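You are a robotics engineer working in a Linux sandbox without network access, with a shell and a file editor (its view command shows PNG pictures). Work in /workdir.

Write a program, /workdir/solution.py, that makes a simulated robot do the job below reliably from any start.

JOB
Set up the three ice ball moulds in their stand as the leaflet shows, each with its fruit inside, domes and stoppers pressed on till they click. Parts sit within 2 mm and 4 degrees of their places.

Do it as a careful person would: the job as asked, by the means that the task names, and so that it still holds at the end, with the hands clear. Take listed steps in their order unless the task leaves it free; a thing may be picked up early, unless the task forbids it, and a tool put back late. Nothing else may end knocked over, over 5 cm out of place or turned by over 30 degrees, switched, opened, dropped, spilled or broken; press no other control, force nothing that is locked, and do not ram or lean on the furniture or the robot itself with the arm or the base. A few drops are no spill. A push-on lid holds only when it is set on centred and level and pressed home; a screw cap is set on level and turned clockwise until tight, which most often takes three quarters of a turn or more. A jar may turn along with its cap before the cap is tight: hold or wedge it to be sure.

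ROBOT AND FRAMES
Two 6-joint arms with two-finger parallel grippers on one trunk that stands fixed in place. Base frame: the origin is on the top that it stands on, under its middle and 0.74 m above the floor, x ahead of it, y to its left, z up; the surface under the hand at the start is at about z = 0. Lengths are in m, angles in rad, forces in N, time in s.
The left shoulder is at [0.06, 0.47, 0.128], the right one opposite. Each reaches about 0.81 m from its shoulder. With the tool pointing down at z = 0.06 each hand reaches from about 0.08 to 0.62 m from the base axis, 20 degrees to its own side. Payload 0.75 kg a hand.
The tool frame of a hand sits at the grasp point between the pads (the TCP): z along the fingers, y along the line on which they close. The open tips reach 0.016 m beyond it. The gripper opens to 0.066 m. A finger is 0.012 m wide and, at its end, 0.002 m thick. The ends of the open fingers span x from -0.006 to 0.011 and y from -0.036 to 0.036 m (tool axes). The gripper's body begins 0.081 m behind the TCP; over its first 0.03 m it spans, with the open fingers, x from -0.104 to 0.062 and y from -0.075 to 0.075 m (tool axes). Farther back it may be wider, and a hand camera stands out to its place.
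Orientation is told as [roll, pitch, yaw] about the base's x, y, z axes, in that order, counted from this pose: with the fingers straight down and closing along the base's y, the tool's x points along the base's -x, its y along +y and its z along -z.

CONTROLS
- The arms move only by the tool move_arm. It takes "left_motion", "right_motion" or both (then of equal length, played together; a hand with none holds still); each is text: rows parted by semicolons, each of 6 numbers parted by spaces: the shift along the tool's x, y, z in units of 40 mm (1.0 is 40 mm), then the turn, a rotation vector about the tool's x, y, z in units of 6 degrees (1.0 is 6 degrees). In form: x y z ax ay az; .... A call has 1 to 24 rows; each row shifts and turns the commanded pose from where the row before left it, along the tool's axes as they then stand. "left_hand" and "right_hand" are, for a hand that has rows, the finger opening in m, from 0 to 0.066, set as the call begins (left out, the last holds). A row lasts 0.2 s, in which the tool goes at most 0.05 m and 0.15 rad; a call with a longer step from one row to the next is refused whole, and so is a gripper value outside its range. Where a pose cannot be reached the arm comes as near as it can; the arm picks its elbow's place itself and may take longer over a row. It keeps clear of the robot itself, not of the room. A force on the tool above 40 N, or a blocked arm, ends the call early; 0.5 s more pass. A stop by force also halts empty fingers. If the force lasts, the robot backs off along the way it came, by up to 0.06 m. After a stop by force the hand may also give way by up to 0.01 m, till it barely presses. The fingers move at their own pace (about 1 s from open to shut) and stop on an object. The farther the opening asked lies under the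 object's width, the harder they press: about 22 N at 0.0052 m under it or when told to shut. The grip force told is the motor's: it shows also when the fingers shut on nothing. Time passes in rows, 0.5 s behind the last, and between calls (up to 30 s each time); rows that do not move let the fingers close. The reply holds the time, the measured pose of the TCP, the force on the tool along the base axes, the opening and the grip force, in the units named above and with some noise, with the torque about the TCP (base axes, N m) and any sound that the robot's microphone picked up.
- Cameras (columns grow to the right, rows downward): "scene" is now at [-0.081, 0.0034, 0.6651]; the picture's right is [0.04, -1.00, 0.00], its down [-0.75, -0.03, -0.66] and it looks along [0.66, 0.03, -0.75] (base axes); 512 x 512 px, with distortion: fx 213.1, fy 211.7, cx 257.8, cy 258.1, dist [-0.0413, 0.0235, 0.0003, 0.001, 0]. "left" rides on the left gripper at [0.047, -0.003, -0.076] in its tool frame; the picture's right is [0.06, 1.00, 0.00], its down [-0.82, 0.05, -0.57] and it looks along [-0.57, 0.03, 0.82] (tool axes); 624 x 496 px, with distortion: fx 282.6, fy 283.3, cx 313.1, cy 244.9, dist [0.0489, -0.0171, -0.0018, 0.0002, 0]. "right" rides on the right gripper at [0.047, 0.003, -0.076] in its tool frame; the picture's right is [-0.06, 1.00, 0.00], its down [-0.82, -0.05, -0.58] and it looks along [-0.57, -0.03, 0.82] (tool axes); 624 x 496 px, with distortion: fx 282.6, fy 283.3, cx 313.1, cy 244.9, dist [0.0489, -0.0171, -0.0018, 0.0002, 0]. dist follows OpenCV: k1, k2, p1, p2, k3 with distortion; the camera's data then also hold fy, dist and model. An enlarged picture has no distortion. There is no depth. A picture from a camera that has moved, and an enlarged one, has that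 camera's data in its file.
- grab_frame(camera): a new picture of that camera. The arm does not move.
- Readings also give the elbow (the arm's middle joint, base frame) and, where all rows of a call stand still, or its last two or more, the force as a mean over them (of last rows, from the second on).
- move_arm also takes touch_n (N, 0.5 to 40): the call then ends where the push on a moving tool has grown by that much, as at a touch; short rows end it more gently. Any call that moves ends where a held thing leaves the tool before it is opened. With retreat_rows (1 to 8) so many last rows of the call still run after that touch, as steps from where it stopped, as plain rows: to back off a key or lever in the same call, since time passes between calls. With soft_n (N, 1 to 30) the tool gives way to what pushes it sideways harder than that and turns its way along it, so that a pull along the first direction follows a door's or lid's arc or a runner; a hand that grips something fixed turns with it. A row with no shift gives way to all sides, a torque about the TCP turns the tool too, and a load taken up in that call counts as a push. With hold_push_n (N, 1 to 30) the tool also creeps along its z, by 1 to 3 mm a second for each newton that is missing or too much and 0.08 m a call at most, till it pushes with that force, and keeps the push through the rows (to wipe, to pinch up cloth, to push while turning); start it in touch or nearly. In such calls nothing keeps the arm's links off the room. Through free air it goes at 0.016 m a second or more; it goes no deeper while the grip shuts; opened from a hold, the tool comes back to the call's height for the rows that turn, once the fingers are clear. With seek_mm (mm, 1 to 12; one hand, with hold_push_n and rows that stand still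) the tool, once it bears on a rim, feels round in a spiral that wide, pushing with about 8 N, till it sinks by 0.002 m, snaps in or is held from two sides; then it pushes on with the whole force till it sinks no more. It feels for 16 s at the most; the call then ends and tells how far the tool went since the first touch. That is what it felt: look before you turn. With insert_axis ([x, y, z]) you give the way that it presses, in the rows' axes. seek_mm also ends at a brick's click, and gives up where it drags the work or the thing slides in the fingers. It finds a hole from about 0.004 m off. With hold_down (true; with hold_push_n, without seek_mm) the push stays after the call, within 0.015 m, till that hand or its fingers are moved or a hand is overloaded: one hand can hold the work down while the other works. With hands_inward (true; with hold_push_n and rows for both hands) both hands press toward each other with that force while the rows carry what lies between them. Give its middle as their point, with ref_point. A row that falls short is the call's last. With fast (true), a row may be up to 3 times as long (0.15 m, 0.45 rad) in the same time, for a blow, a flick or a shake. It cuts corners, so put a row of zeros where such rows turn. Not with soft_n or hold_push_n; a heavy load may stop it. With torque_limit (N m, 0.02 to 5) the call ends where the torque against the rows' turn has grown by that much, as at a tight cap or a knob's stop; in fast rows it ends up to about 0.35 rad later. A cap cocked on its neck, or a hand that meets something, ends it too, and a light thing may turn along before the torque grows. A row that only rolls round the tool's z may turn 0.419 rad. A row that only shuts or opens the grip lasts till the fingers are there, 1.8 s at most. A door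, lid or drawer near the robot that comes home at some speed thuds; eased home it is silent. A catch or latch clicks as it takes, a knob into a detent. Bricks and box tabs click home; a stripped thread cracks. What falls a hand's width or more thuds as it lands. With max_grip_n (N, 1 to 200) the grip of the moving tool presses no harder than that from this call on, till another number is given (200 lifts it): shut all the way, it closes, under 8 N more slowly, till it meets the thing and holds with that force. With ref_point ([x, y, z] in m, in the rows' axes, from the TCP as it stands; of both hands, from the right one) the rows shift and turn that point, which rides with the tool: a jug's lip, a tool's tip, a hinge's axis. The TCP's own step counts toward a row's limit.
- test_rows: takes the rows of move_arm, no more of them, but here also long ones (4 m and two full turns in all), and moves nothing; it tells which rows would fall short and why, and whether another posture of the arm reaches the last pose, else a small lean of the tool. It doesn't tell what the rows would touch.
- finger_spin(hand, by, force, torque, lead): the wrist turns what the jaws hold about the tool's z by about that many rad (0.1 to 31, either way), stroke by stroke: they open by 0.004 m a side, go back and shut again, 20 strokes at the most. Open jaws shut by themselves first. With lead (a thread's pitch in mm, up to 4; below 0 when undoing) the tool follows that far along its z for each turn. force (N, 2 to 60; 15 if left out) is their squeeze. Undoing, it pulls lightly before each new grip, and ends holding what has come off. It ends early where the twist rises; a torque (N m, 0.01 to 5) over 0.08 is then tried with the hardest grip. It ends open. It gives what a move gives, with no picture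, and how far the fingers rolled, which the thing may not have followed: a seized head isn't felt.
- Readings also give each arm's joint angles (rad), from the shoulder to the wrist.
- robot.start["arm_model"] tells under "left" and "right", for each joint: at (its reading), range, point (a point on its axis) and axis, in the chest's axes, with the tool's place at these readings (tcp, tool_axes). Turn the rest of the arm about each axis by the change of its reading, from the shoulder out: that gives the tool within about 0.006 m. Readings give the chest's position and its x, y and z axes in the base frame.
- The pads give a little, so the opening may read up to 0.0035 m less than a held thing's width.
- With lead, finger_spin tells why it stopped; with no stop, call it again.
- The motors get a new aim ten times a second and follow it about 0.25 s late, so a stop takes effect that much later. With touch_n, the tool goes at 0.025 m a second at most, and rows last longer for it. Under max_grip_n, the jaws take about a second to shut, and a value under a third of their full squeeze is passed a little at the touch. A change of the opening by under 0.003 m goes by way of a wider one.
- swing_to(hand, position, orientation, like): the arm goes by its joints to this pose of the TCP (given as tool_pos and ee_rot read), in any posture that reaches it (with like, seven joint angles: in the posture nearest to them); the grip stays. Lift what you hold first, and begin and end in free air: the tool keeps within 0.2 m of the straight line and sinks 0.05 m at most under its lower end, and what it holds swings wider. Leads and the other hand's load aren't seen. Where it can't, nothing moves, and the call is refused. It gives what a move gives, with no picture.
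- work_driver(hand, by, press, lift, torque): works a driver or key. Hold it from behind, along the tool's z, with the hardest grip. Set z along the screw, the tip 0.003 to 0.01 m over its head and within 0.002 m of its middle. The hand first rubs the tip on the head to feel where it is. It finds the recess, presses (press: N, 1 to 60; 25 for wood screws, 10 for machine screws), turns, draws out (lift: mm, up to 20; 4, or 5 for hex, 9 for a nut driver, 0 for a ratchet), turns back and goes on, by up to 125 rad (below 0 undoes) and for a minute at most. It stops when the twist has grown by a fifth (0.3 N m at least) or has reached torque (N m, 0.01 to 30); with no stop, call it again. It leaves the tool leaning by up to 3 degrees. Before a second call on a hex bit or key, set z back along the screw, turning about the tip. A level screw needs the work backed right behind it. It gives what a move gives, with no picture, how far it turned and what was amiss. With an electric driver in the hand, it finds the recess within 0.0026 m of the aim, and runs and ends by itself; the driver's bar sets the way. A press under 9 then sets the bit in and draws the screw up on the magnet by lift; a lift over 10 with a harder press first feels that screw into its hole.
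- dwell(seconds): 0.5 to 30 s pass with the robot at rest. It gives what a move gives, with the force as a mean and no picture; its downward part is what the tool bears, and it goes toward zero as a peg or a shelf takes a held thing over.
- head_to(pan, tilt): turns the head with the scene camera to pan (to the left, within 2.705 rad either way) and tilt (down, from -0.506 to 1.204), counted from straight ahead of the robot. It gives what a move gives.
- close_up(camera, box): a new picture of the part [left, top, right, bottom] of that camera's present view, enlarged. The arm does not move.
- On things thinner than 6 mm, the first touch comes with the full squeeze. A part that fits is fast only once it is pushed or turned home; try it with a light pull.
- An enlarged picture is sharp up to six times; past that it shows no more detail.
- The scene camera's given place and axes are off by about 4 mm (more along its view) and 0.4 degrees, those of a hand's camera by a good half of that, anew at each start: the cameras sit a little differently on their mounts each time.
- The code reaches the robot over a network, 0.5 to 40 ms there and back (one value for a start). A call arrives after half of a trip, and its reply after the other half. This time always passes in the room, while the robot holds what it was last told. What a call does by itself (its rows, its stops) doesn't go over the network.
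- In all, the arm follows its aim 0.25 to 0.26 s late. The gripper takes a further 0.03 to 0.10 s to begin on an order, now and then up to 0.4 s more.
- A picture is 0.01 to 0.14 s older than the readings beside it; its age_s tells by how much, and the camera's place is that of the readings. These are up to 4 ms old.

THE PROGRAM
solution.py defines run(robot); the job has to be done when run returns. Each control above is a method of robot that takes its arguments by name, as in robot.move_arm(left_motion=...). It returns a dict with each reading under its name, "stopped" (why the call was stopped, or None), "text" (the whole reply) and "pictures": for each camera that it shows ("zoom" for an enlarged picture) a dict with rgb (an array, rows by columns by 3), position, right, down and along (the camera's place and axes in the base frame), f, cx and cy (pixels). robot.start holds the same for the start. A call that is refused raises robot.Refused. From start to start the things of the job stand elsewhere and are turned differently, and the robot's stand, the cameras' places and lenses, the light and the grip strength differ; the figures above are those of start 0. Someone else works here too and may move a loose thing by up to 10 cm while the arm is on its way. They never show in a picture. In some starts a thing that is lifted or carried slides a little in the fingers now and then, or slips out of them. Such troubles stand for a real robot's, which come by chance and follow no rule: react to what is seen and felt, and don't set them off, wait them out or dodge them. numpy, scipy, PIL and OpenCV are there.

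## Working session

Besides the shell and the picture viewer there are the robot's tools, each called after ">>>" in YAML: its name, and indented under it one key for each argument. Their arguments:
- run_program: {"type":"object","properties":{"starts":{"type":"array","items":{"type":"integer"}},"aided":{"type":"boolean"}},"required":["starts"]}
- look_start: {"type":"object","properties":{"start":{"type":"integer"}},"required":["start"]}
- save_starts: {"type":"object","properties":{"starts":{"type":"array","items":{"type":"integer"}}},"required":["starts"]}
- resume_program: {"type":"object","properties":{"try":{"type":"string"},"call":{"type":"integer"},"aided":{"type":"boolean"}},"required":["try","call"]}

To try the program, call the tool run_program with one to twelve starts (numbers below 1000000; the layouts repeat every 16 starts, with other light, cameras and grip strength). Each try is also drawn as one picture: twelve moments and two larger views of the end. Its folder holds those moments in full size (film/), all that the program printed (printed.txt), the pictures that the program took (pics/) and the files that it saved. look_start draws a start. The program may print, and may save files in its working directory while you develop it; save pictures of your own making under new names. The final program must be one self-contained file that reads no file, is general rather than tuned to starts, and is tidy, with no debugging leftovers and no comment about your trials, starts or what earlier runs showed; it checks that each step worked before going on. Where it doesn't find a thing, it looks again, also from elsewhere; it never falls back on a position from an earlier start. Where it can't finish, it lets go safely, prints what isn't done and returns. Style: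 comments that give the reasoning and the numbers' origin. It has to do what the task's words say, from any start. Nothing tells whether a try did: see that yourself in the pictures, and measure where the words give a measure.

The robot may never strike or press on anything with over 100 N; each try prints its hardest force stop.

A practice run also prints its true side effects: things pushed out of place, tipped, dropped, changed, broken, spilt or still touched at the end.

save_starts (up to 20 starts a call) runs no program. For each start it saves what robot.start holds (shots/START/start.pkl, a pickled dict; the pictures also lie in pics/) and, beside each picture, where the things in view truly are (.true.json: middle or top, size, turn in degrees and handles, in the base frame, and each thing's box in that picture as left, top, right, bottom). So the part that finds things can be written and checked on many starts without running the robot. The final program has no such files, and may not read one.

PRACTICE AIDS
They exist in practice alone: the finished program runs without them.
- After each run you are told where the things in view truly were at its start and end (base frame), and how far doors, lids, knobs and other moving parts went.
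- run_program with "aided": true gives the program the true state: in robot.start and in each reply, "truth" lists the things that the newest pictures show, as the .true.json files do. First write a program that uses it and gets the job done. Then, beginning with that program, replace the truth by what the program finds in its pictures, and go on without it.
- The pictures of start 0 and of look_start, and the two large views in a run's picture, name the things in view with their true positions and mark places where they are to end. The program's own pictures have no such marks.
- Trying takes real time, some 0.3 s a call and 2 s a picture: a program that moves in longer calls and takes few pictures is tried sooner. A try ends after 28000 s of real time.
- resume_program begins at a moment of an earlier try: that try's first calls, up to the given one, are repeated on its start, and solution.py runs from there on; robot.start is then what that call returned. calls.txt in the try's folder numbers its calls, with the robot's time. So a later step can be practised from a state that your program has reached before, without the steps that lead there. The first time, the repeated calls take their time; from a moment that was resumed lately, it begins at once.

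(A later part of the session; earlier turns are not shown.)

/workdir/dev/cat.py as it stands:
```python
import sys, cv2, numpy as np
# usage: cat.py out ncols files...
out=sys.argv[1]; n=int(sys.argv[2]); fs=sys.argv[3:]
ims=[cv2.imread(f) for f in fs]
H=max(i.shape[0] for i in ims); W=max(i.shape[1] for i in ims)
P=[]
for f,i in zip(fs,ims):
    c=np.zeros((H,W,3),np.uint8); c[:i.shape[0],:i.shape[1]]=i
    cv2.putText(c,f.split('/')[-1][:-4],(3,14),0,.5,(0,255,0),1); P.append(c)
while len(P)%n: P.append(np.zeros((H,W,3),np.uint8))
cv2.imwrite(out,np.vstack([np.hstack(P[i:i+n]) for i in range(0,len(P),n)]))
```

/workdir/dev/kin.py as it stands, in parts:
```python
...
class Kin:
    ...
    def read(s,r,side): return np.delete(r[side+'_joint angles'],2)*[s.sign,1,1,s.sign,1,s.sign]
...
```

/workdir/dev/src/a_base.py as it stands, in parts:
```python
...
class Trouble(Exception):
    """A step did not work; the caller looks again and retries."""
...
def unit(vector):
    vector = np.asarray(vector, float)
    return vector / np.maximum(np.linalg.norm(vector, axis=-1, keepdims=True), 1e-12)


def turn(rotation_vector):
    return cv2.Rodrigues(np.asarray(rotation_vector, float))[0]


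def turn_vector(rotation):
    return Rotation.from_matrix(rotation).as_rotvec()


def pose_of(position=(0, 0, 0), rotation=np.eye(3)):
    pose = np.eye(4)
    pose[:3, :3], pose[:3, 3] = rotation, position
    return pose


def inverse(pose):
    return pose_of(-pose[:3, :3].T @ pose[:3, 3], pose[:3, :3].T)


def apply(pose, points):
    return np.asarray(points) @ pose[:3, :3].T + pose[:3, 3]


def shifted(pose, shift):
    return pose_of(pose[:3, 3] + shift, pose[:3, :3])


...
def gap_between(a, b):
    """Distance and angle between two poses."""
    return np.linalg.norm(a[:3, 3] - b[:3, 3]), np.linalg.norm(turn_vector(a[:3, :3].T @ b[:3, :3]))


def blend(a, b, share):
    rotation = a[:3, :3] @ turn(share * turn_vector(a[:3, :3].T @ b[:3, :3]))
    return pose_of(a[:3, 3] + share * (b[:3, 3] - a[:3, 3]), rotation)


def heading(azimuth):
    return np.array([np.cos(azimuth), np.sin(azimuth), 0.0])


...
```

```bash
cd /workdir; cat > dev/src/c_arm.py <<'E'

# ---------------------------------------------------------------- the arms

ROW_SHIFT, ROW_TURN = 0.04, 6 * DEG       # the units of a row of move_arm
FULL_OPEN = 0.066
WALL_Y = -0.595                           # the room's wall, just beyond the right shoulder
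# Joint friction: how far a command has to lead a joint that rises, or one that falls (rad).
LEAD_RISING = np.array([2.5, 8, 12, 6, 7, 5]) * 1e-3
LEAD_FALLING = np.array([-2.5, -18, -15, -6, -8, -5]) * 1e-3
# A step back by this much frees each joint from its friction and the play of its gear.
SLACK = np.array([24, 42, 42, 28, 28, 22]) * 1e-3


class Arm:
    """One arm with its gripper.

    Joints are waist, shoulder, elbow, forearm roll, wrist pitch and wrist roll. Poses given to
    the moves are true poses: `offsets` (true joint angles minus read ones, learnt from pictures
    of the stand) and `lead` (command minus reading) turn them into commands.
    """

    def __init__(self, robot, side):
        self.robot, self.side = robot, side
        model = robot.start["arm_model"][side]
        chest = np.array(robot.start["chest position"])
        points = np.array(model["point"]) + chest
        sense = np.sign(model["axis"][0][2])
        self.senses = np.array([sense, 1, 1, sense, 1, sense])
        self.limits = np.sort(np.delete(model["range"], 2, axis=0) * self.senses[:, None], axis=1)
        self.shoulder, elbow, wrist = points[1], points[3], points[5]
        self.upper_arm = np.linalg.norm(elbow - self.shoulder)
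        self.forearm = np.linalg.norm(wrist - elbow)
        self.hand = np.linalg.norm(model["tcp"] + chest - wrist)
        # The upper arm is cranked: the elbow lies this angle ahead of the shoulder's reading.
        reach = (elbow - self.shoulder) @ heading(sense * model["at"][0])
        self.crank = np.arctan2(reach, elbow[2] - self.shoulder[2]) - model["at"][1]
        self.offsets, self.lead = np.zeros(6), np.zeros(6)
        self.ways = None
        self.command = None               # the commanded pose, None while it isn't known
        self.heard = ""
        self.note(robot.start)

    def note(self, reply):
        self.joints = np.delete(reply[self.side + "_joint angles"], 2) * self.senses
        self.opening = reply[self.side + "_gripper_width"]
        self.force = np.array(reply[self.side + "_ft_force"])
        rotation = Rotation.from_euler("xyz", reply[self.side + "_ee_rot"]).as_matrix()
        self.reading = pose_of(reply[self.side + "_tool_pos"], rotation @ TOOL_DOWN)
        self.heard += reply["text"].lower()

    # -- kinematics

    def forward(self, joints):
        across = np.array([0.0, 1.0, 0.0])
        waist = turn(UP * joints[0])
        elbow = self.shoulder + waist @ turn(across * (joints[1] + self.crank))[:, 2] * self.upper_arm
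        forearm = waist @ turn(across * (joints[1] + joints[2]))
        tool = forearm @ turn(UP * joints[3]) @ turn(across * joints[4]) @ turn(UP * joints[5])
        return pose_of(elbow + forearm[:, 2] * self.forearm + tool[:, 2] * self.hand, tool)

    def solve(self, pose):
        """Joint angles for a pose, elbow up; a pose out of reach gives the stretched arm."""
        wrist = pose[:3, 3] - pose[:3, 2] * self.hand - self.shoulder
        cosine = np.clip((wrist @ wrist - self.upper_arm ** 2 - self.forearm ** 2)
                         / (2 * self.upper_arm * self.forearm), -1, 1)
        bend = np.arccos(cosine)
        waist = np.arctan2(wrist[1], wrist[0])
        lean = (np.arctan2(np.hypot(wrist[0], wrist[1]), wrist[2])
                - np.arctan2(self.forearm * np.sin(bend), self.upper_arm + self.forearm * cosine))
        rest = (turn(UP * waist) @ turn([0, lean + bend, 0])).T @ pose[:3, :3]
        return np.array([waist, lean - self.crank, bend + self.crank, np.arctan2(rest[1, 2], rest[0, 2]),
                         np.arccos(np.clip(rest[2, 2], -1, 1)), np.arctan2(rest[2, 1], -rest[2, 0])])

    def strain(self, joints):
        """0 for an easy posture, growing toward awkward ones, infinite for those not to be taken."""
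        # The back of the upper arm swings out behind the shoulder when the hand comes near.
        back = 0.3 * np.sin(joints[1]) - 0.02 * np.cos(joints[1])
        back_y = self.shoulder[1] + back * np.sin(joints[0]) - 0.03 * abs(np.cos(joints[0]))
        bend = joints[2] - self.crank
        margins = np.r_[joints - self.limits[:, 0], self.limits[:, 1] - joints]
        if back_y < WALL_Y or margins.min() < 0.13 or bend < 0.4 or joints[4] < 0.3 or abs(joints[3]) > 1.5:
            return np.inf
        # A nearly straight elbow or wrist follows its command badly.
        return (4 * max(0, 0.9 - bend) ** 2 + 4 * max(0, 0.7 - joints[4]) ** 2
                + 10 * max(0, 0.3 - margins.min()) + 0.3 * joints[3] ** 2 + 0.02 * joints[5] ** 2)

    @property
    def pose(self):
        """Where the tool is believed to be."""
        return self.forward(self.joints + self.offsets)

    def aim(self, pose):
        return self.solve(pose) - self.offsets + self.lead

    # -- moves

    def play(self, poses, opening=None, **options):
        """Send the commanded poses as one row each; returns why the arm stopped, or None."""
        if opening is not None:
            options[self.side + "_hand"] = float(np.clip(opening, 0, FULL_OPEN))
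        for first in range(0, len(poses), 24):
            rows = []
            for pose in poses[first:first + 24]:
                step = inverse(self.command) @ pose
                row = np.r_[step[:3, 3] / ROW_SHIFT, turn_vector(step[:3, :3]) / ROW_TURN]
                rows.append(" ".join(f"{value:.5f}" for value in row))
                self.command = pose
            reply = self.robot.move_arm(**{self.side + "_motion": ";".join(rows)}, **options)
            self.note(reply)
            if reply["stopped"] or "out of reach" in reply["text"]:
                self.command, self.exact = self.reading, False
                return reply["stopped"] or "out of reach"
        return None

    def rows_along(self, stations, stride=0.045):
        """Commanded poses that pass the joint-space stations, within the limits of a row."""
        poses, joints = [], self.solve(self.command)
        for station in stations:
            fine = [self.forward(q) for q in np.linspace(joints, station, 9)]
            need = max(max(shift / stride, angle / 0.135)
                       for shift, angle in map(gap_between, fine, fine[1:]))
            count = max(1, int(np.ceil(8 * need)))
            poses += [self.forward(q) for q in np.linspace(joints, station, count + 1)[1:]]
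            joints = station
        return poses

    def swing(self, pose):
        """An absolute move in free air; after it the commanded pose is known again."""
        joints = self.solve(pose) - self.offsets
        command = self.forward(joints)
        angles = Rotation.from_matrix(command[:3, :3] @ TOOL_DOWN).as_euler("xyz")
        reply = self.robot.swing_to(hand=self.side, position=command[:3, 3].tolist(),
                                    orientation=angles.tolist(),
                                    like=np.insert(joints * self.senses, 2, 0).tolist())
        self.note(reply)
        self.command, self.exact = (self.reading, False) if reply["stopped"] else (command, True)
        return reply["stopped"]

    def route(self, pose, height):
        """Stations up to `height`, across by the joints, and down to the pose."""
        here = self.forward(self.solve(self.command) + self.offsets)
        ends = [shifted(end, UP * max(0, height - end[2, 3])) for end in (here, pose)]
        across = [self.forward(q) for q in np.linspace(self.solve(ends[0]), self.solve(ends[1]), 5)]
        across = [shifted(way, UP * max(0, height - way[2, 3])) for way in across]
        return [self.solve(way) for way in across + [pose]]

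    def travel(self, pose, height, opening=None):
        self.lead, self.ways = np.zeros(6), None
        stopped = self.play(self.rows_along([q - self.offsets for q in self.route(pose, height)]), opening)
        if stopped:
            raise Trouble(f"the {self.side} arm was stopped on its way: {stopped}")

    def settle(self, pose, onward):
        """Come to the pose with each joint last moving as it will on the way to `onward`.

        Friction and gear play then stand the same after every such approach and all through the
        next move, so what a picture shows here can be corrected to a fraction of a millimetre.
        """
        if self.ways is None:
            self.ways = np.where(self.solve(onward) - self.solve(pose) > -2e-3, 1, -1)
            self.lead = np.where(self.ways > 0, LEAD_RISING, LEAD_FALLING)
        goal = self.aim(pose)
        back = self.aim(shifted(pose, 0.006 * unit(pose[:3, 3] - onward[:3, 3]))) - self.ways * SLACK
        approach = [self.forward(goal + share * (back - goal)) for share in (1, 0.6, 0.3, 0.1, 0)]
        stopped = self.play(self.rows_along([back]) + approach)
        if stopped:
            raise Trouble(f"the {self.side} arm was stopped near its goal: {stopped}")
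        self.lead = goal - self.joints

    def slide(self, pose, stride=0.008, **options):
        """A short straight move that keeps the present lead."""
        goal = self.forward(self.aim(pose))
        shift, angle = gap_between(self.command, goal)
        count = max(1, int(np.ceil(max(shift / stride, angle / 0.06))))
        return self.play([blend(self.command, goal, (k + 1) / count) for k in range(count)], **options)

    def grip(self, opening, **options):
        self.play([self.command], opening, **options)
E
cat > dev/harness.py <<'E'
import pickle, numpy as np, cv2, glob, sys
def load(ns, upto='z'):
    for f in sorted(glob.glob('/workdir/dev/src/*.py')):
        if f.split('/')[-1][0]<=upto: exec(compile(open(f).read(),f,'exec'),ns)
class Logged:
    def __init__(s,robot):
        s._r=robot; s.start=robot.start; s.Refused=robot.Refused; s.tag=None; s.log=[]; s._add('start',{},robot.start)
    def _add(s,name,k,r):
        r=dict(r); r['pictures']={c:{**p,'rgb':cv2.imencode('.png',np.asarray(p['rgb']))[1]} for c,p in r.get('pictures',{}).items()}
        s.log.append((name,k,r,s.tag))
    def __getattr__(s,name):
        def f(**k):
            r=getattr(s._r,name)(**k); s._add(name,k,r); return r
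        return f
    def save(s): pickle.dump(s.log,open('log.pkl','wb'))
def readlog(run):
    L=pickle.load(open(f'/workdir/runs/{run}/log.pkl' if '/' not in run else run+'/log.pkl','rb'))
    for l in L:
        for p in l[2]['pictures'].values(): p['png']=p.pop('rgb')
    return L
def picture(l,key=None):
    p=l[2]['pictures']; p=dict(p[key] if key else list(p.values())[0]); p['rgb']=cv2.imdecode(p['png'],1); return p
E
cat > solution.py <<'E'
import sys; sys.path.insert(0,'/workdir/dev')
import harness; harness.load(globals())
def run(robot):
    r=harness.Logged(robot)
    try: go(r)
    finally: r.save()
def tool(p,az,tilt,tdir):
    R=turn(UP*az)@TOOL_DOWN
    return pose_of(p,turn(np.cross(heading(tdir),UP)*tilt)@R)
def go(r):
    truth=r.start['truth']; truth=truth['things'] if isinstance(truth,dict) else truth
    rng=np.random.default_rng(int(abs(r.start['pictures']['scene']['f'])*100))
    A={s:Arm(r,s) for s in('left','right')}
    park={s:pose_of([.33,a.shoulder[1]*.9,.25],TOOL_DOWN) for s,a in A.items()}
    for s,a in A.items(): a.swing(park[s])
    cam=r.start['pictures']['scene']; M=np.array([cam['right'],cam['down'],cam['along']])
    for y in(.32,.04,-.25):
        P=np.array([[x,y+dy,0] for x in(.05,.55) for dy in(-.2,.2)]); v=(P-cam['position'])@M.T; u=v[:,:2]/v[:,2:]*cam['f']+[cam['cx'],cam['cy']]
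        r.tag=('survey',); r.close_up(camera='scene',box=[int(b) for b in np.r_[u.min(0),u.max(0)]])
    S=np.array([t for t in truth if t['name']=='ice mould stand'][0]['centre'])
    for s,a in A.items():
        r.tag=('fingers',s); r.close_up(camera=s,box=[0,0,624,496])
        jobs=[t for t in truth if t['size'][0]<.06 and (t['centre'][1]>.03)==(s=='left')]
        jobs=[t for t in jobs if t['tilt']>3 or rng.random()<.75]+['stand']*4
        for t in jobs:
            for k in range(200):
                if t=='stand': p=S+[0,rng.choice([-.076,0,.076]),rng.uniform(.05,.11)]
                else: p=np.array(t['centre'])+[rng.normal()*.005,rng.normal()*.005,rng.uniform(.06,.085)]
                T=tool(p,rng.uniform(-3.14,3.14),rng.uniform(0,min(.55,.1+k*.01)),rng.uniform(-3.14,3.14))
                if a.strain(a.solve(T))<1.2 and a.strain(a.solve(shifted(T,UP*.06)))<3 and max(apply(T,[[-.104,0,-.1],[.062,0,-.1],[0,.075,-.1],[0,-.075,-.1]])[:,0])<S[0]+.25: break
            else: continue
            try:
                r.tag=None; a.travel(T,.14); a.settle(T,shifted(T,-UP*.03))
            except Trouble as e: print(e); a.swing(shifted(a.pose,UP*.05)); continue
            r.tag=('view',s,t,T,a.lead.copy(),a.ways); r.close_up(camera=s,box=[0,0,624,496] if t=='stand' else [112,0,512,318])
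        r.tag=None; a.travel(park[s],.16)
E
```

```text
(no output)
```

>>> run_program:
  starts: [2,4]
  aided: true

```text
start 2: the program ran to its end; ended at 120 s after 66 calls; force stops 0; side effects: none; picture: runs/009_start2/film.png
truly, at the start (base frame, m): mould cup middle [0.211, 0.279, 0.026], turned -91.0 degrees; cherry middle [0.321, 0.343, 0.022], turned 35.0 degrees; mould cup middle [0.399, 0.121, 0.018], turned -32.0 degrees; melon ball middle [0.315, 0.281, 0.023], turned -96.0 degrees; mould cup middle [0.413, 0.474, 0.018], turned 62.0 degrees; green grape middle [0.191, 0.207, 0.01], turned 12.0 degrees; mould dome middle [0.214, -0.322, 0.032], turned -14.0 degrees; mould stopper middle [0.221, -0.193, 0.023], turned 82.0 degrees; mould dome middle [0.304, -0.319, 0.032], turned -144.0 degrees; mould stopper middle [0.416, -0.275, 0.009], turned -98.0 degrees; mould dome middle [0.183, 0.022, 0.021], turned -76.0 degrees; mould stopper middle [0.447, -0.174, 0.012], turned -155.0 degrees; ice mould stand middle [0.28, 0.05, 0.012], turned -90.0 degrees; dome board middle [0.3, -0.227, 0.01], turned -97.0 degrees; ice ball moulds leaflet middle [0.562, 0.08, 0.133], turned -89.0 degrees; fruit board middle [0.325, 0.318, 0.007], turned -90.0 degrees
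truly, at the end (base frame, m): mould cup middle [0.211, 0.279, 0.026], turned -91.0 degrees; cherry middle [0.321, 0.343, 0.022], turned 35.0 degrees; mould cup middle [0.399, 0.121, 0.018], turned -32.0 degrees; melon ball middle [0.315, 0.281, 0.023], turned -96.0 degrees; mould cup middle [0.413, 0.474, 0.018], turned 62.0 degrees; green grape middle [0.191, 0.207, 0.01], turned 12.0 degrees; mould dome middle [0.214, -0.322, 0.032], turned -14.0 degrees; mould stopper middle [0.221, -0.193, 0.023], turned 82.0 degrees; mould dome middle [0.304, -0.319, 0.032], turned -144.0 degrees; mould stopper middle [0.416, -0.275, 0.009], turned -98.0 degrees; mould dome middle [0.183, 0.022, 0.021], turned -76.0 degrees; mould stopper middle [0.447, -0.174, 0.012], turned -155.0 degrees; fruit board middle [0.325, 0.318, 0.007], turned -90.0 degrees; dome board middle [0.3, -0.227, 0.01], turned -97.0 degrees; checked tea towel middle [0.267, 0.7, 0.019], its own corners [[0.354, 0.665, 0.01], [0.28, 0.741, 0.001], [0.174, 0.782, 0.001], [0.284, 0.634, 0.042]], 20% lying open; cocktail napkin middle [0.105, 0.698, 0.015], its own corners [[0.082, 0.72, 0.004], [0.071, 0.82, 0.001], [0.094, 0.636, 0.033], [0.187, 0.652, 0.001]], 32% lying open

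start 4: the program ran to its end; ended at 146 s after 75 calls; force stops 0; side effects: none; picture: runs/009_start4/film.png
truly, at the start (base frame, m): mould cup middle [0.183, 0.119, 0.018], turned -15.0 degrees; cherry middle [0.39, 0.106, 0.011], turned 136.0 degrees; mould cup middle [0.44, 0.338, 0.018], turned -88.0 degrees; melon ball middle [0.344, 0.262, 0.023], turned 112.0 degrees; mould cup middle [0.191, 0.373, 0.027], turned 70.0 degrees; green grape middle [0.222, 0.291, 0.021], turned -24.0 degrees; mould dome middle [0.428, -0.36, 0.026], turned -18.0 degrees; mould stopper middle [0.319, -0.215, 0.023], turned -41.0 degrees; mould dome middle [0.198, -0.311, 0.028], turned 29.0 degrees; mould stopper middle [0.436, -0.01, 0.012], turned -141.0 degrees; mould dome middle [0.21, -0.162, 0.029], turned -16.0 degrees; mould stopper middle [0.442, -0.195, 0.012], turned 34.0 degrees; ice mould stand middle [0.28, 0.05, 0.012], turned -90.0 degrees; dome board middle [0.315, -0.235, 0.01], turned -94.0 degrees; fruit board middle [0.311, 0.318, 0.007], turned -79.0 degrees; ice ball moulds leaflet middle [0.605, 0.088, 0.133], turned -88.0 degrees
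truly, at the end (base frame, m): mould cup middle [0.183, 0.119, 0.018], turned -15.0 degrees; cherry middle [0.39, 0.106, 0.011], turned 136.0 degrees; mould cup middle [0.44, 0.338, 0.018], turned -88.0 degrees; melon ball middle [0.344, 0.262, 0.023], turned 112.0 degrees; mould cup middle [0.191, 0.373, 0.027], turned 70.0 degrees; green grape middle [0.222, 0.291, 0.021], turned -24.0 degrees; mould dome middle [0.428, -0.36, 0.026], turned -18.0 degrees; mould stopper middle [0.319, -0.215, 0.023], turned -41.0 degrees; mould dome middle [0.198, -0.311, 0.028], turned 29.0 degrees; mould stopper middle [0.436, -0.01, 0.012], turned -141.0 degrees; mould dome middle [0.21, -0.162, 0.029], turned -16.0 degrees; mould stopper middle [0.442, -0.195, 0.012], turned 34.0 degrees; fruit board middle [0.311, 0.318, 0.007], turned -79.0 degrees; dome board middle [0.315, -0.235, 0.01], turned -94.0 degrees; checked tea towel middle [0.267, 0.699, 0.019], its own corners [[0.354, 0.665, 0.01], [0.28, 0.741, 0.001], [0.174, 0.782, 0.001], [0.284, 0.634, 0.042]], 20% lying open; cocktail napkin middle [0.105, 0.698, 0.015], its own corners [[0.082, 0.72, 0.004], [0.071, 0.82, 0.001], [0.094, 0.636, 0.033], [0.187, 0.652, 0.001]], 32% lying open
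```

```bash
cd /workdir; ls runs/009_start2/pics | grep png | tr '\n' ' '; F=$(ls runs/009_start4/pics/*zoom.png); python3 dev/cat.py view/a.png 3 $(echo "$F" | head -3) $(ls runs/009_start2/pics/*zoom.png | head -3); python3 dev/cat.py view/b.png 3 $(echo "$F" | sed -n '5,7p;15,20p'); python3 - <<'E'
import sys; sys.path.insert(0,'dev'); import harness,numpy as np
np.set_printoptions(linewidth=200,suppress=True)
for l in harness.readlog('009_start4'):
    if l[0]=='close_up':
        p=harness.picture(l); print(l[3][:2],l[1]['box'],p['rgb'].shape,p['f'],p['cx'],p['cy'], (l[3][4]*1000).round(),l[3][5]) if l[3][0]=='view' else print(l[3],l[1]['box'],p['rgb'].shape,p['f'],p['cx'],p['cy'])
E
```

```text
000_left.png 000_right.png 000_scene.png 003_zoom.png 004_zoom.png 005_zoom.png 006_zoom.png 010_zoom.png 014_zoom.png 018_zoom.png 022_zoom.png 026_zoom.png 029_zoom.png 033_zoom.png 037_zoom.png 042_zoom.png 045_zoom.png 049_zoom.png 052_zoom.png 056_zoom.png 060_zoom.png 064_zoom.png 068_zoom.png 073_zoom.png 079_zoom.png 083_zoom.png ('survey',) [97, 156, 243, 287] (512, 512, 3) 735.7 562.8 385.0
('survey',) [186, 160, 316, 295] (512, 512, 3) 800.2 282.1 372.5
('survey',) [280, 165, 415, 304] (512, 512, 3) 772.8 -71.4 343.1
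('fingers', 'left') [0, 0, 624, 496] (497, 624, 3) 290.5 313.3 244.2
('view', 'left') [112, 0, 512, 318] (497, 624, 3) 450.0 313.6 379.0 [ 1.  1. -6. -1. -0.  4.] [ 1  1  1 -1 -1  1]
('view', 'left') [112, 0, 512, 318] (497, 624, 3) 450.0 313.6 379.0 [ 2. -5. -1. -0. -4. -0.] [ 1  1  1  1 -1  1]
('view', 'left') [112, 0, 512, 318] (497, 624, 3) 450.0 313.6 379.0 [ 3. -0. -5.  3.  2. -3.] [ 1  1  1  1 -1 -1]
('view', 'left') [112, 0, 512, 318] (497, 624, 3) 450.0 313.6 379.0 [ 1.  2. -0.  1. -8. -2.] [ 1  1  1  1 -1 -1]
('view', 'left') [112, 0, 512, 318] (497, 624, 3) 450.0 313.6 379.0 [ 3. -0. -4. -6. -1.  2.] [ 1  1  1 -1 -1  1]
('view', 'left') [0, 0, 624, 496] (497, 624, 3) 290.5 313.3 244.2 [ 5. -0. -5. -6. -1. 11.] [ 1  1  1 -1 -1  1]
('view', 'left') [0, 0, 624, 496] (497, 624, 3) 290.5 313.3 244.2 [ 1. -8. -4.  1.  3.  2.] [ 1  1  1  1 -1  1]
('view', 'left') [0, 0, 624, 496] (497, 624, 3) 290.5 313.3 244.2 [ 2. -6. -6.  6.  1.  3.] [ 1  1  1  1 -1  1]
('view', 'left') [0, 0, 624, 496] (497, 624, 3) 290.5 313.3 244.2 [ 2. -5. -2. -6. -3.  9.] [ 1  1  1 -1 -1  1]
('fingers', 'right') [0, 0, 624, 496] (497, 624, 3) 290.5 313.3 244.2
('view', 'right') [112, 0, 512, 318] (497, 624, 3) 450.0 313.6 379.0 [ 2. -3. -2.  5. -2. -2.] [ 1  1  1  1 -1 -1]
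('view', 'right') [112, 0, 512, 318] (497, 624, 3) 450.0 313.6 379.0 [ 3. -0. -5.  1. -0.  3.] [ 1  1  1 -1 -1  1]
('view', 'right') [112, 0, 512, 318] (497, 624, 3) 450.0 313.6 379.0 [-0.  4.  0.  6. -6.  1.] [ 1  1  1  1 -1 -1]
('view', 'right') [112, 0, 512, 318] (497, 624, 3) 450.0 313.6 379.0 [  2. -17.  13.   6.  -6.  -5.] [ 1  1  1  1 -1 -1]
('view', 'right') [112, 0, 512, 318] (497, 624, 3) 450.0 313.6 379.0 [-1. -2. -3.  2. -2. -1.] [ 1  1  1  1 -1  1]
('view', 'right') [112, 0, 512, 318] (497, 624, 3) 450.0 313.6 379.0 [ 5. -4. -1. -0. -1.  3.] [ 1  1  1  1 -1  1]
('view', 'right') [0, 0, 624, 496] (497, 624, 3) 290.5 313.3 244.2 [ 2. -0. -8.  2. -3.  0.] [ 1  1  1  1 -1  1]
('view', 'right') [0, 0, 624, 496] (497, 624, 3) 290.5 313.3 244.2 [ 2. -6.  1.  4. -5. -0.] [ 1  1  1  1 -1  1]
('view', 'right') [0, 0, 624, 496] (497, 624, 3) 290.5 313.3 244.2 [ -3. -12.  10.   5. -10.  -1.] [ 1  1  1  1 -1  1]
('view', 'right') [0, 0, 624, 496] (497, 624, 3) 290.5 313.3 244.2 [ 2. -2. -8.  5.  3.  3.] [ 1  1  1  1 -1  1]
```

View /workdir/view/a.png

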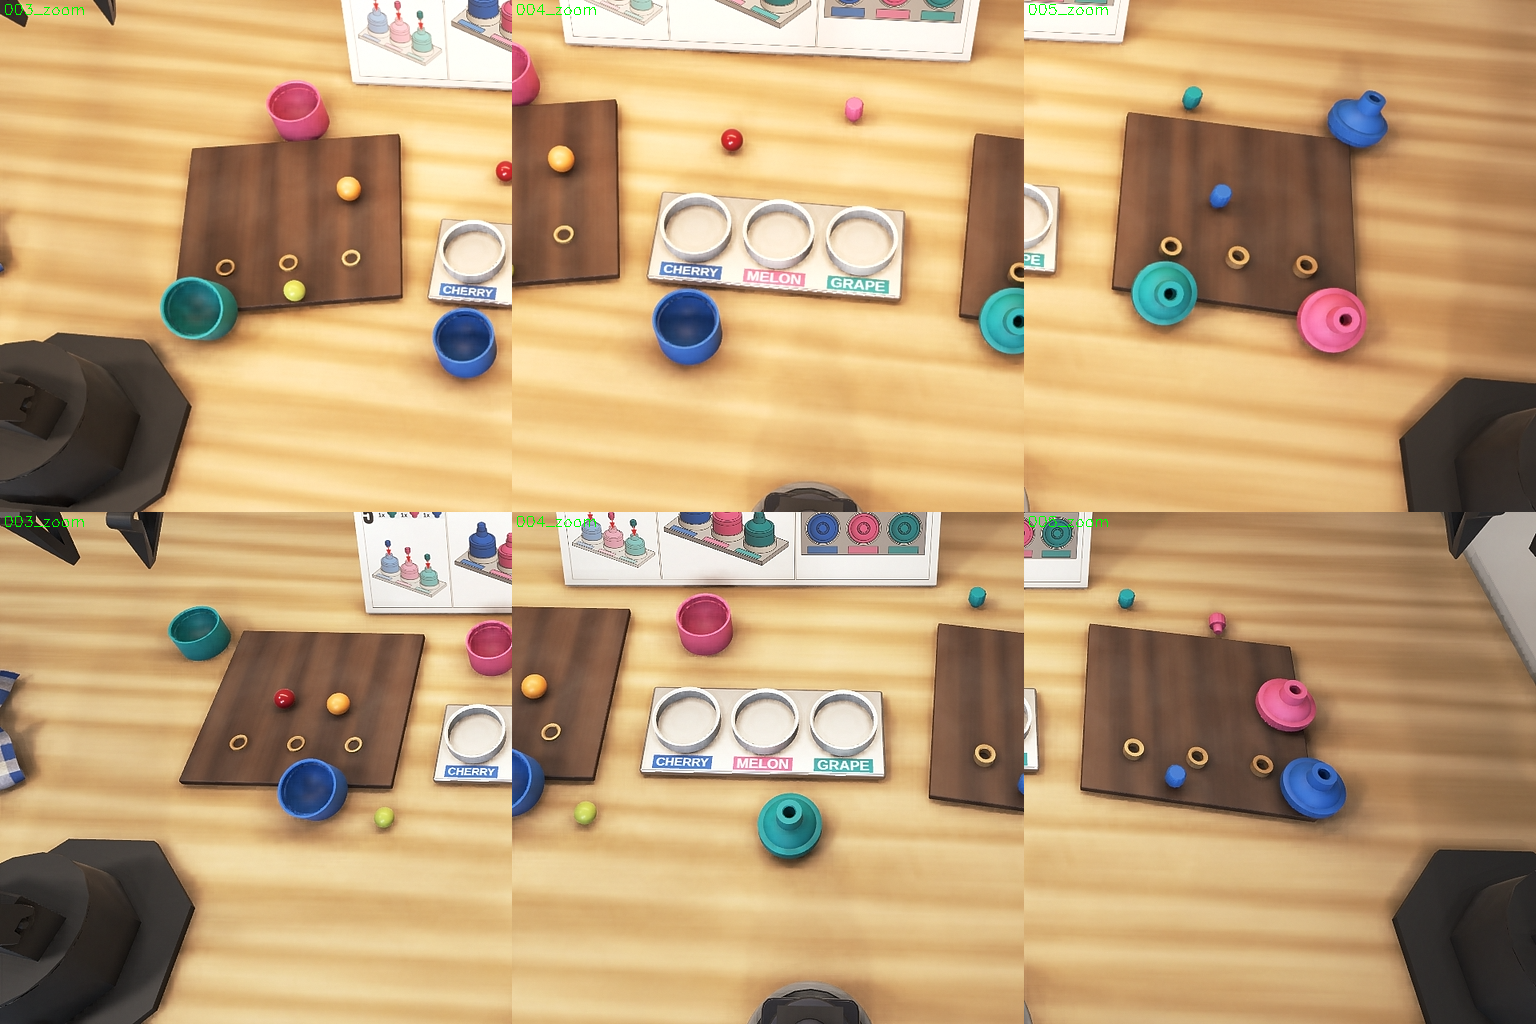

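View /workdir/view/b.png

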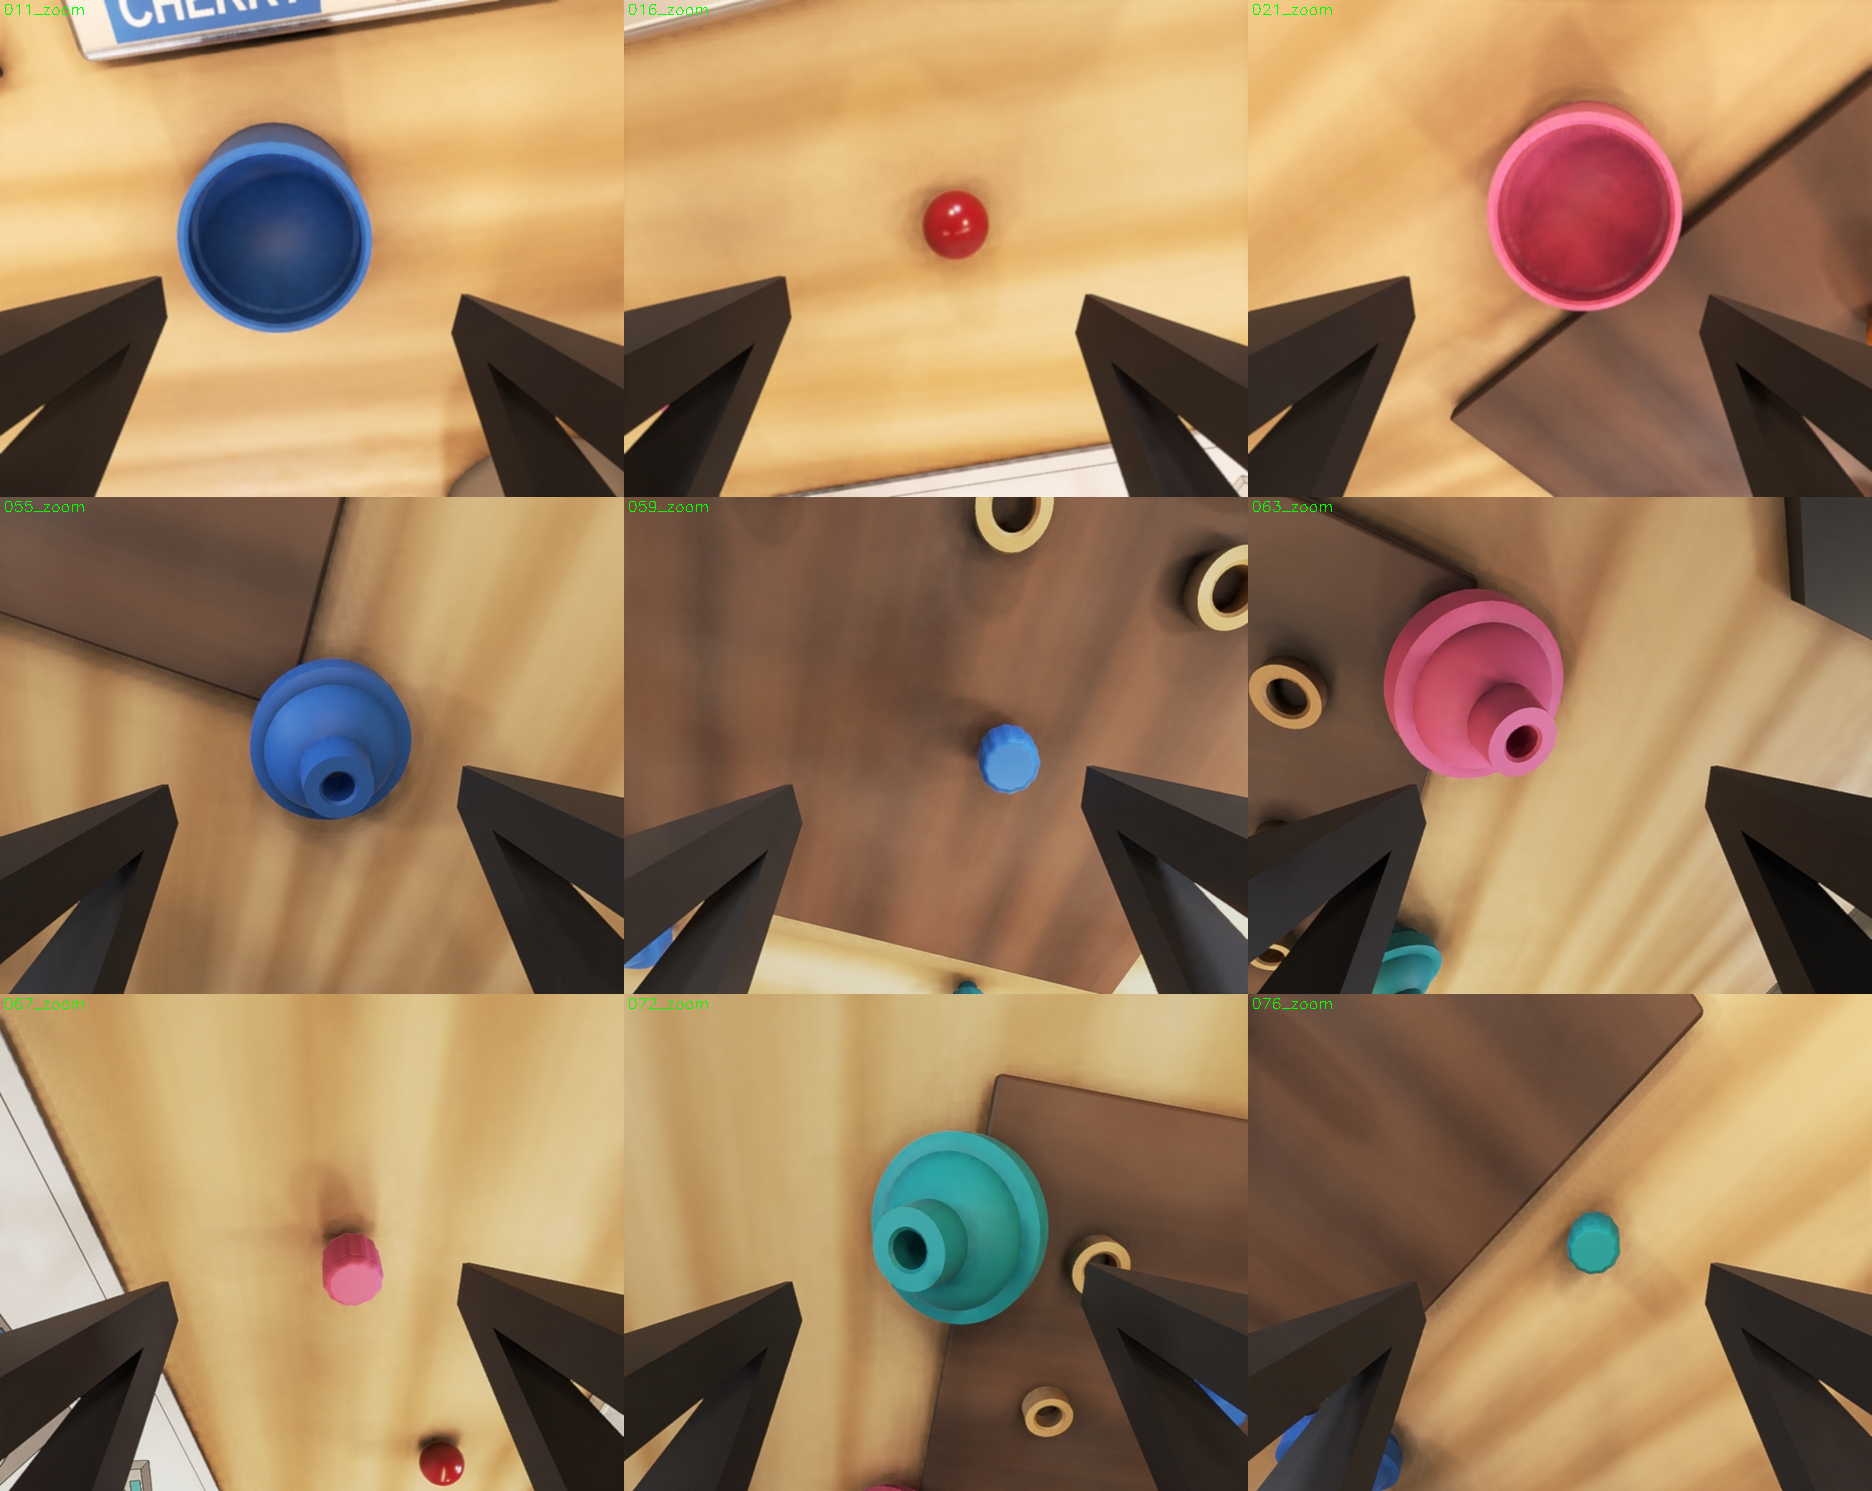

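```bash
cd /workdir; cp solution.py dev/collect.py; cat > solution.py <<'E'
import sys; sys.path.insert(0,'/workdir/dev')
import harness; harness.load(globals())
np.set_printoptions(linewidth=200,suppress=True)
def run(robot):
    r=harness.Logged(robot)
    try: go(r)
    finally: r.save()
def go(r):
    A={s:Arm(r,s) for s in('left','right')}
    park={s:pose_of([.33,a.shoulder[1]*.9,.25],TOOL_DOWN) for s,a in A.items()}
    for s,a in A.items(): a.swing(park[s])
    a=A['left']; T=pose_of([.285,.05,.08],turn(UP*-.6)@TOOL_DOWN); a.travel(T,.14); g=a.solve(T)
    def show(t): print(t,((a.solve(a.command)-a.joints)*1000).round(),((a.reading[:3,3]-a.command[:3,3])*1000).round(1))
    show('travel')
    for k in range(2): a.note(r.dwell(seconds=2)); show('dwell')
    for sg in(1,-1):
        for n in(1,3,10):
            a.play([a.forward(g-sg*SLACK)]); 
            if n==1: show(f'back {-sg}')
            a.play([a.forward(g-sg*SLACK*(1-(k+1)/n)) for k in range(n)]); show(f'sg {sg} n {n}')
        a.note(r.dwell(seconds=2)); show('dwell')
    for k in range(1,9):
        a.play([a.forward(g+.005*k)]); show(f'step {k*5}')
    for k in range(7,-3,-1):
        a.play([a.forward(g+.005*k)]); show(f'step {k*5}')
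    for k in range(4):
        a.settle(T,shifted(T,-UP*.03)); show('settle'); r.tag=('view','left','stand',T,a.lead,a.ways); r.close_up(camera='left',box=[0,0,624,496])
    for z in(.01,.02,.03):
        a.slide(shifted(T,-UP*z)); show('slide'); r.tag=('view','left','stand',T,a.lead,a.ways); r.close_up(camera='left',box=[0,0,624,496])
E
```

```text
(no output)
```

>>> run_program:
  starts: [1]
  aided: true

```text
start 1: the program ran to its end; ended at 54 s after 51 calls; force stops 0; side effects: none; picture: runs/010_start1/film.png
truly, at the start (base frame, m): mould cup middle [0.42, -0.02, 0.018], turned 41.0 degrees; cherry middle [0.231, 0.393, 0.022], turned 87.0 degrees; mould cup middle [0.174, 0.079, 0.018], turned 179.0 degrees; melon ball middle [0.371, 0.286, 0.023], turned -85.0 degrees; mould cup middle [0.425, 0.178, 0.018], turned 73.0 degrees; green grape middle [0.315, 0.462, 0.01], turned -151.0 degrees; mould dome middle [0.301, -0.377, 0.021], turned 46.0 degrees; mould stopper middle [0.417, -0.291, 0.023], turned -34.0 degrees; mould dome middle [0.403, 0.089, 0.021], turned -72.0 degrees; mould stopper middle [0.186, -0.043, 0.012], turned 123.0 degrees; mould dome middle [0.324, -0.23, 0.032], turned 173.0 degrees; mould stopper middle [0.432, -0.087, 0.012], turned 162.0 degrees; ice mould stand middle [0.28, 0.05, 0.012], turned -90.0 degrees; ice ball moulds leaflet middle [0.578, 0.046, 0.133], turned -89.0 degrees; dome board middle [0.323, -0.204, 0.01], turned -92.0 degrees; fruit board middle [0.325, 0.318, 0.007], turned -90.0 degrees
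truly, at the end (base frame, m): mould cup middle [0.42, -0.02, 0.018], turned 41.0 degrees; cherry middle [0.231, 0.393, 0.022], turned 87.0 degrees; mould cup middle [0.174, 0.079, 0.018], turned 179.0 degrees; melon ball middle [0.371, 0.286, 0.023], turned -85.0 degrees; mould cup middle [0.425, 0.178, 0.018], turned 73.0 degrees; green grape middle [0.315, 0.462, 0.01], turned -151.0 degrees; mould dome middle [0.301, -0.377, 0.021], turned 46.0 degrees; mould stopper middle [0.417, -0.291, 0.023], turned -34.0 degrees; mould dome middle [0.403, 0.089, 0.021], turned -72.0 degrees; mould stopper middle [0.186, -0.043, 0.012], turned 123.0 degrees; mould dome middle [0.324, -0.23, 0.032], turned 173.0 degrees; mould stopper middle [0.432, -0.087, 0.012], turned 162.0 degrees; ice mould stand middle [0.28, 0.05, 0.012], turned -90.0 degrees; dome board middle [0.323, -0.204, 0.01], turned -92.0 degrees; fruit board middle [0.325, 0.318, 0.007], turned -90.0 degrees; ice ball moulds leaflet middle [0.578, 0.046, 0.133], turned -89.0 degrees
travel [ 0. -3.  0.  3. -8.  0.] [-2.1  0.3 -0.7]
dwell [ 0. -3. -1.  3. -6.  0.] [-2.2  0.5 -1.8]
dwell [ 0. -5. -3.  3. -6.  0.] [-2.2  0.8 -2.3]
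back -1 [ -1. -30. -19.   0.  -8.  -3.] [ -3.3   6.4 -20.2]
sg 1 n 1 [ 0.  0. -3.  5.  2.  7.] [-1.4 -0.1 -0.9]
sg 1 n 3 [ 0. -5.  2.  7. -1.  2.] [-1.  -1.1 -1.3]
sg 1 n 10 [ 4. -3. -3.  3.  2.  7.] [-2.7 -1.  -2.6]
dwell [ 4. -5. -5.  3.  2.  7.] [-2.7 -0.5 -3.4]
back 1 [  2.   0. -10.   2.   9.   3.] [-1.6  0.1 -2.3]
sg -1 n 1 [ -1. -30. -26.   0.   1.  -2.] [ -3.9   7.8 -21.1]
sg -1 n 3 [  0. -33. -19.  -3.  -3.   2.] [ -3.3   7.1 -20.1]
sg -1 n 10 [ -7. -35. -17.   0.   1.  -5.] [ -0.7   7.2 -21.1]
dwell [ -7. -33. -15.   0.   1.  -5.] [ -0.6   6.5 -19.7]
step 5 [ -2. -28.  -8.   3.  -0.   0.] [ -2.5   3.4 -15.7]
step 10 [  0. -23.  -5.   1.   4.   5.] [ -1.5   1.3 -12.1]
step 15 [  1. -18.  -5.   3.   5.  -1.] [-2.   0.5 -9.8]
step 20 [  1. -13.  -2.   3.   5.   1.] [-1.3 -0.4 -6.6]
step 25 [-1. -8. -2.  4.  6. -1.] [-0.3 -0.5 -4.5]
step 30 [ 1. -5. -1.  4.  8.  4.] [-1.2 -1.6 -2.4]
step 35 [-1. -5.  1.  2.  2. -3.] [-0.3 -0.7 -2.1]
step 40 [-2. -4. -5.  3.  4. -2.] [-0.9  0.4 -3. ]
step 35 [ -5.  -9. -12.  -2.   1.  -7.] [ 0.2  4.4 -6.8]
step 30 [ -8. -14. -13.   2.  -1. -12.] [ 0.2  6.2 -9.6]
step 25 [ -6. -19. -11.  -1.  -6. -12.] [ -0.2   6.3 -11.3]
step 20 [ -6. -24. -14.  -1.  -4.  -4.] [ -0.7   6.9 -14.1]
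step 15 [ -7. -29. -16.   1.  -2.  -8.] [ -1.1   7.2 -17.2]
step 10 [ -4. -34. -17.  -4.  -2.  -7.] [ -1.6   7.6 -19.5]
step 5 [ -7. -33. -14.   3.  -3.  -7.] [ -0.9   7.2 -19.4]
step 0 [ -5. -37. -12.  -3.  -6.  -7.] [ -1.3   7.1 -20.7]
step -5 [ -3. -36. -15.  -2.  -1.  -7.] [ -1.7   6.4 -21.2]
step -10 [ -8. -36. -16.   2.  -1.  -7.] [ -0.4   7.2 -21.5]
settle [-0. -6. -5.  3.  5. -4.] [-0.8  0.6 -4.1]
settle [ 0. -5. -5.  1.  1.  4.] [-1.5  0.4 -4.1]
settle [ 1. -1. -8.  3.  2.  0.] [-2.   0.8 -2.3]
settle [ 1. -2. -1.  3. -1.  4.] [-1.8 -0.1 -1.1]
slide [  1. -10.   6.   3.  -9.  -5.] [-0.7 -0.2 -3. ]
slide [ 1. -5.  3.  3. -7. -5.] [-1.1  0.6 -2.6]
slide [ 1. -5.  2.  3. -8. -5.] [-1.3  1.  -1.8]
```

```bash
cd /workdir; cat runs/010_start1/printed.txt | head -20
```

```text
travel [ 0. -3.  0.  3. -8.  0.] [-2.1  0.3 -0.7]
dwell [ 0. -3. -1.  3. -6.  0.] [-2.2  0.5 -1.8]
dwell [ 0. -5. -3.  3. -6.  0.] [-2.2  0.8 -2.3]
back -1 [ -1. -30. -19.   0.  -8.  -3.] [ -3.3   6.4 -20.2]
sg 1 n 1 [ 0.  0. -3.  5.  2.  7.] [-1.4 -0.1 -0.9]
sg 1 n 3 [ 0. -5.  2.  7. -1.  2.] [-1.  -1.1 -1.3]
sg 1 n 10 [ 4. -3. -3.  3.  2.  7.] [-2.7 -1.  -2.6]
dwell [ 4. -5. -5.  3.  2.  7.] [-2.7 -0.5 -3.4]
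back 1 [  2.   0. -10.   2.   9.   3.] [-1.6  0.1 -2.3]
sg -1 n 1 [ -1. -30. -26.   0.   1.  -2.] [ -3.9   7.8 -21.1]
sg -1 n 3 [  0. -33. -19.  -3.  -3.   2.] [ -3.3   7.1 -20.1]
sg -1 n 10 [ -7. -35. -17.   0.   1.  -5.] [ -0.7   7.2 -21.1]
dwell [ -7. -33. -15.   0.   1.  -5.] [ -0.6   6.5 -19.7]
step 5 [ -2. -28.  -8.   3.  -0.   0.] [ -2.5   3.4 -15.7]
step 10 [  0. -23.  -5.   1.   4.   5.] [ -1.5   1.3 -12.1]
step 15 [  1. -18.  -5.   3.   5.  -1.] [-2.   0.5 -9.8]
step 20 [  1. -13.  -2.   3.   5.   1.] [-1.3 -0.4 -6.6]
step 25 [-1. -8. -2.  4.  6. -1.] [-0.3 -0.5 -4.5]
step 30 [ 1. -5. -1.  4.  8.  4.] [-1.2 -1.6 -2.4]
step 35 [-1. -5.  1.  2.  2. -3.] [-0.3 -0.7 -2.1]
```

```bash
cd /workdir; cp dev/collect.py solution.py
```

```text
(no output)
```

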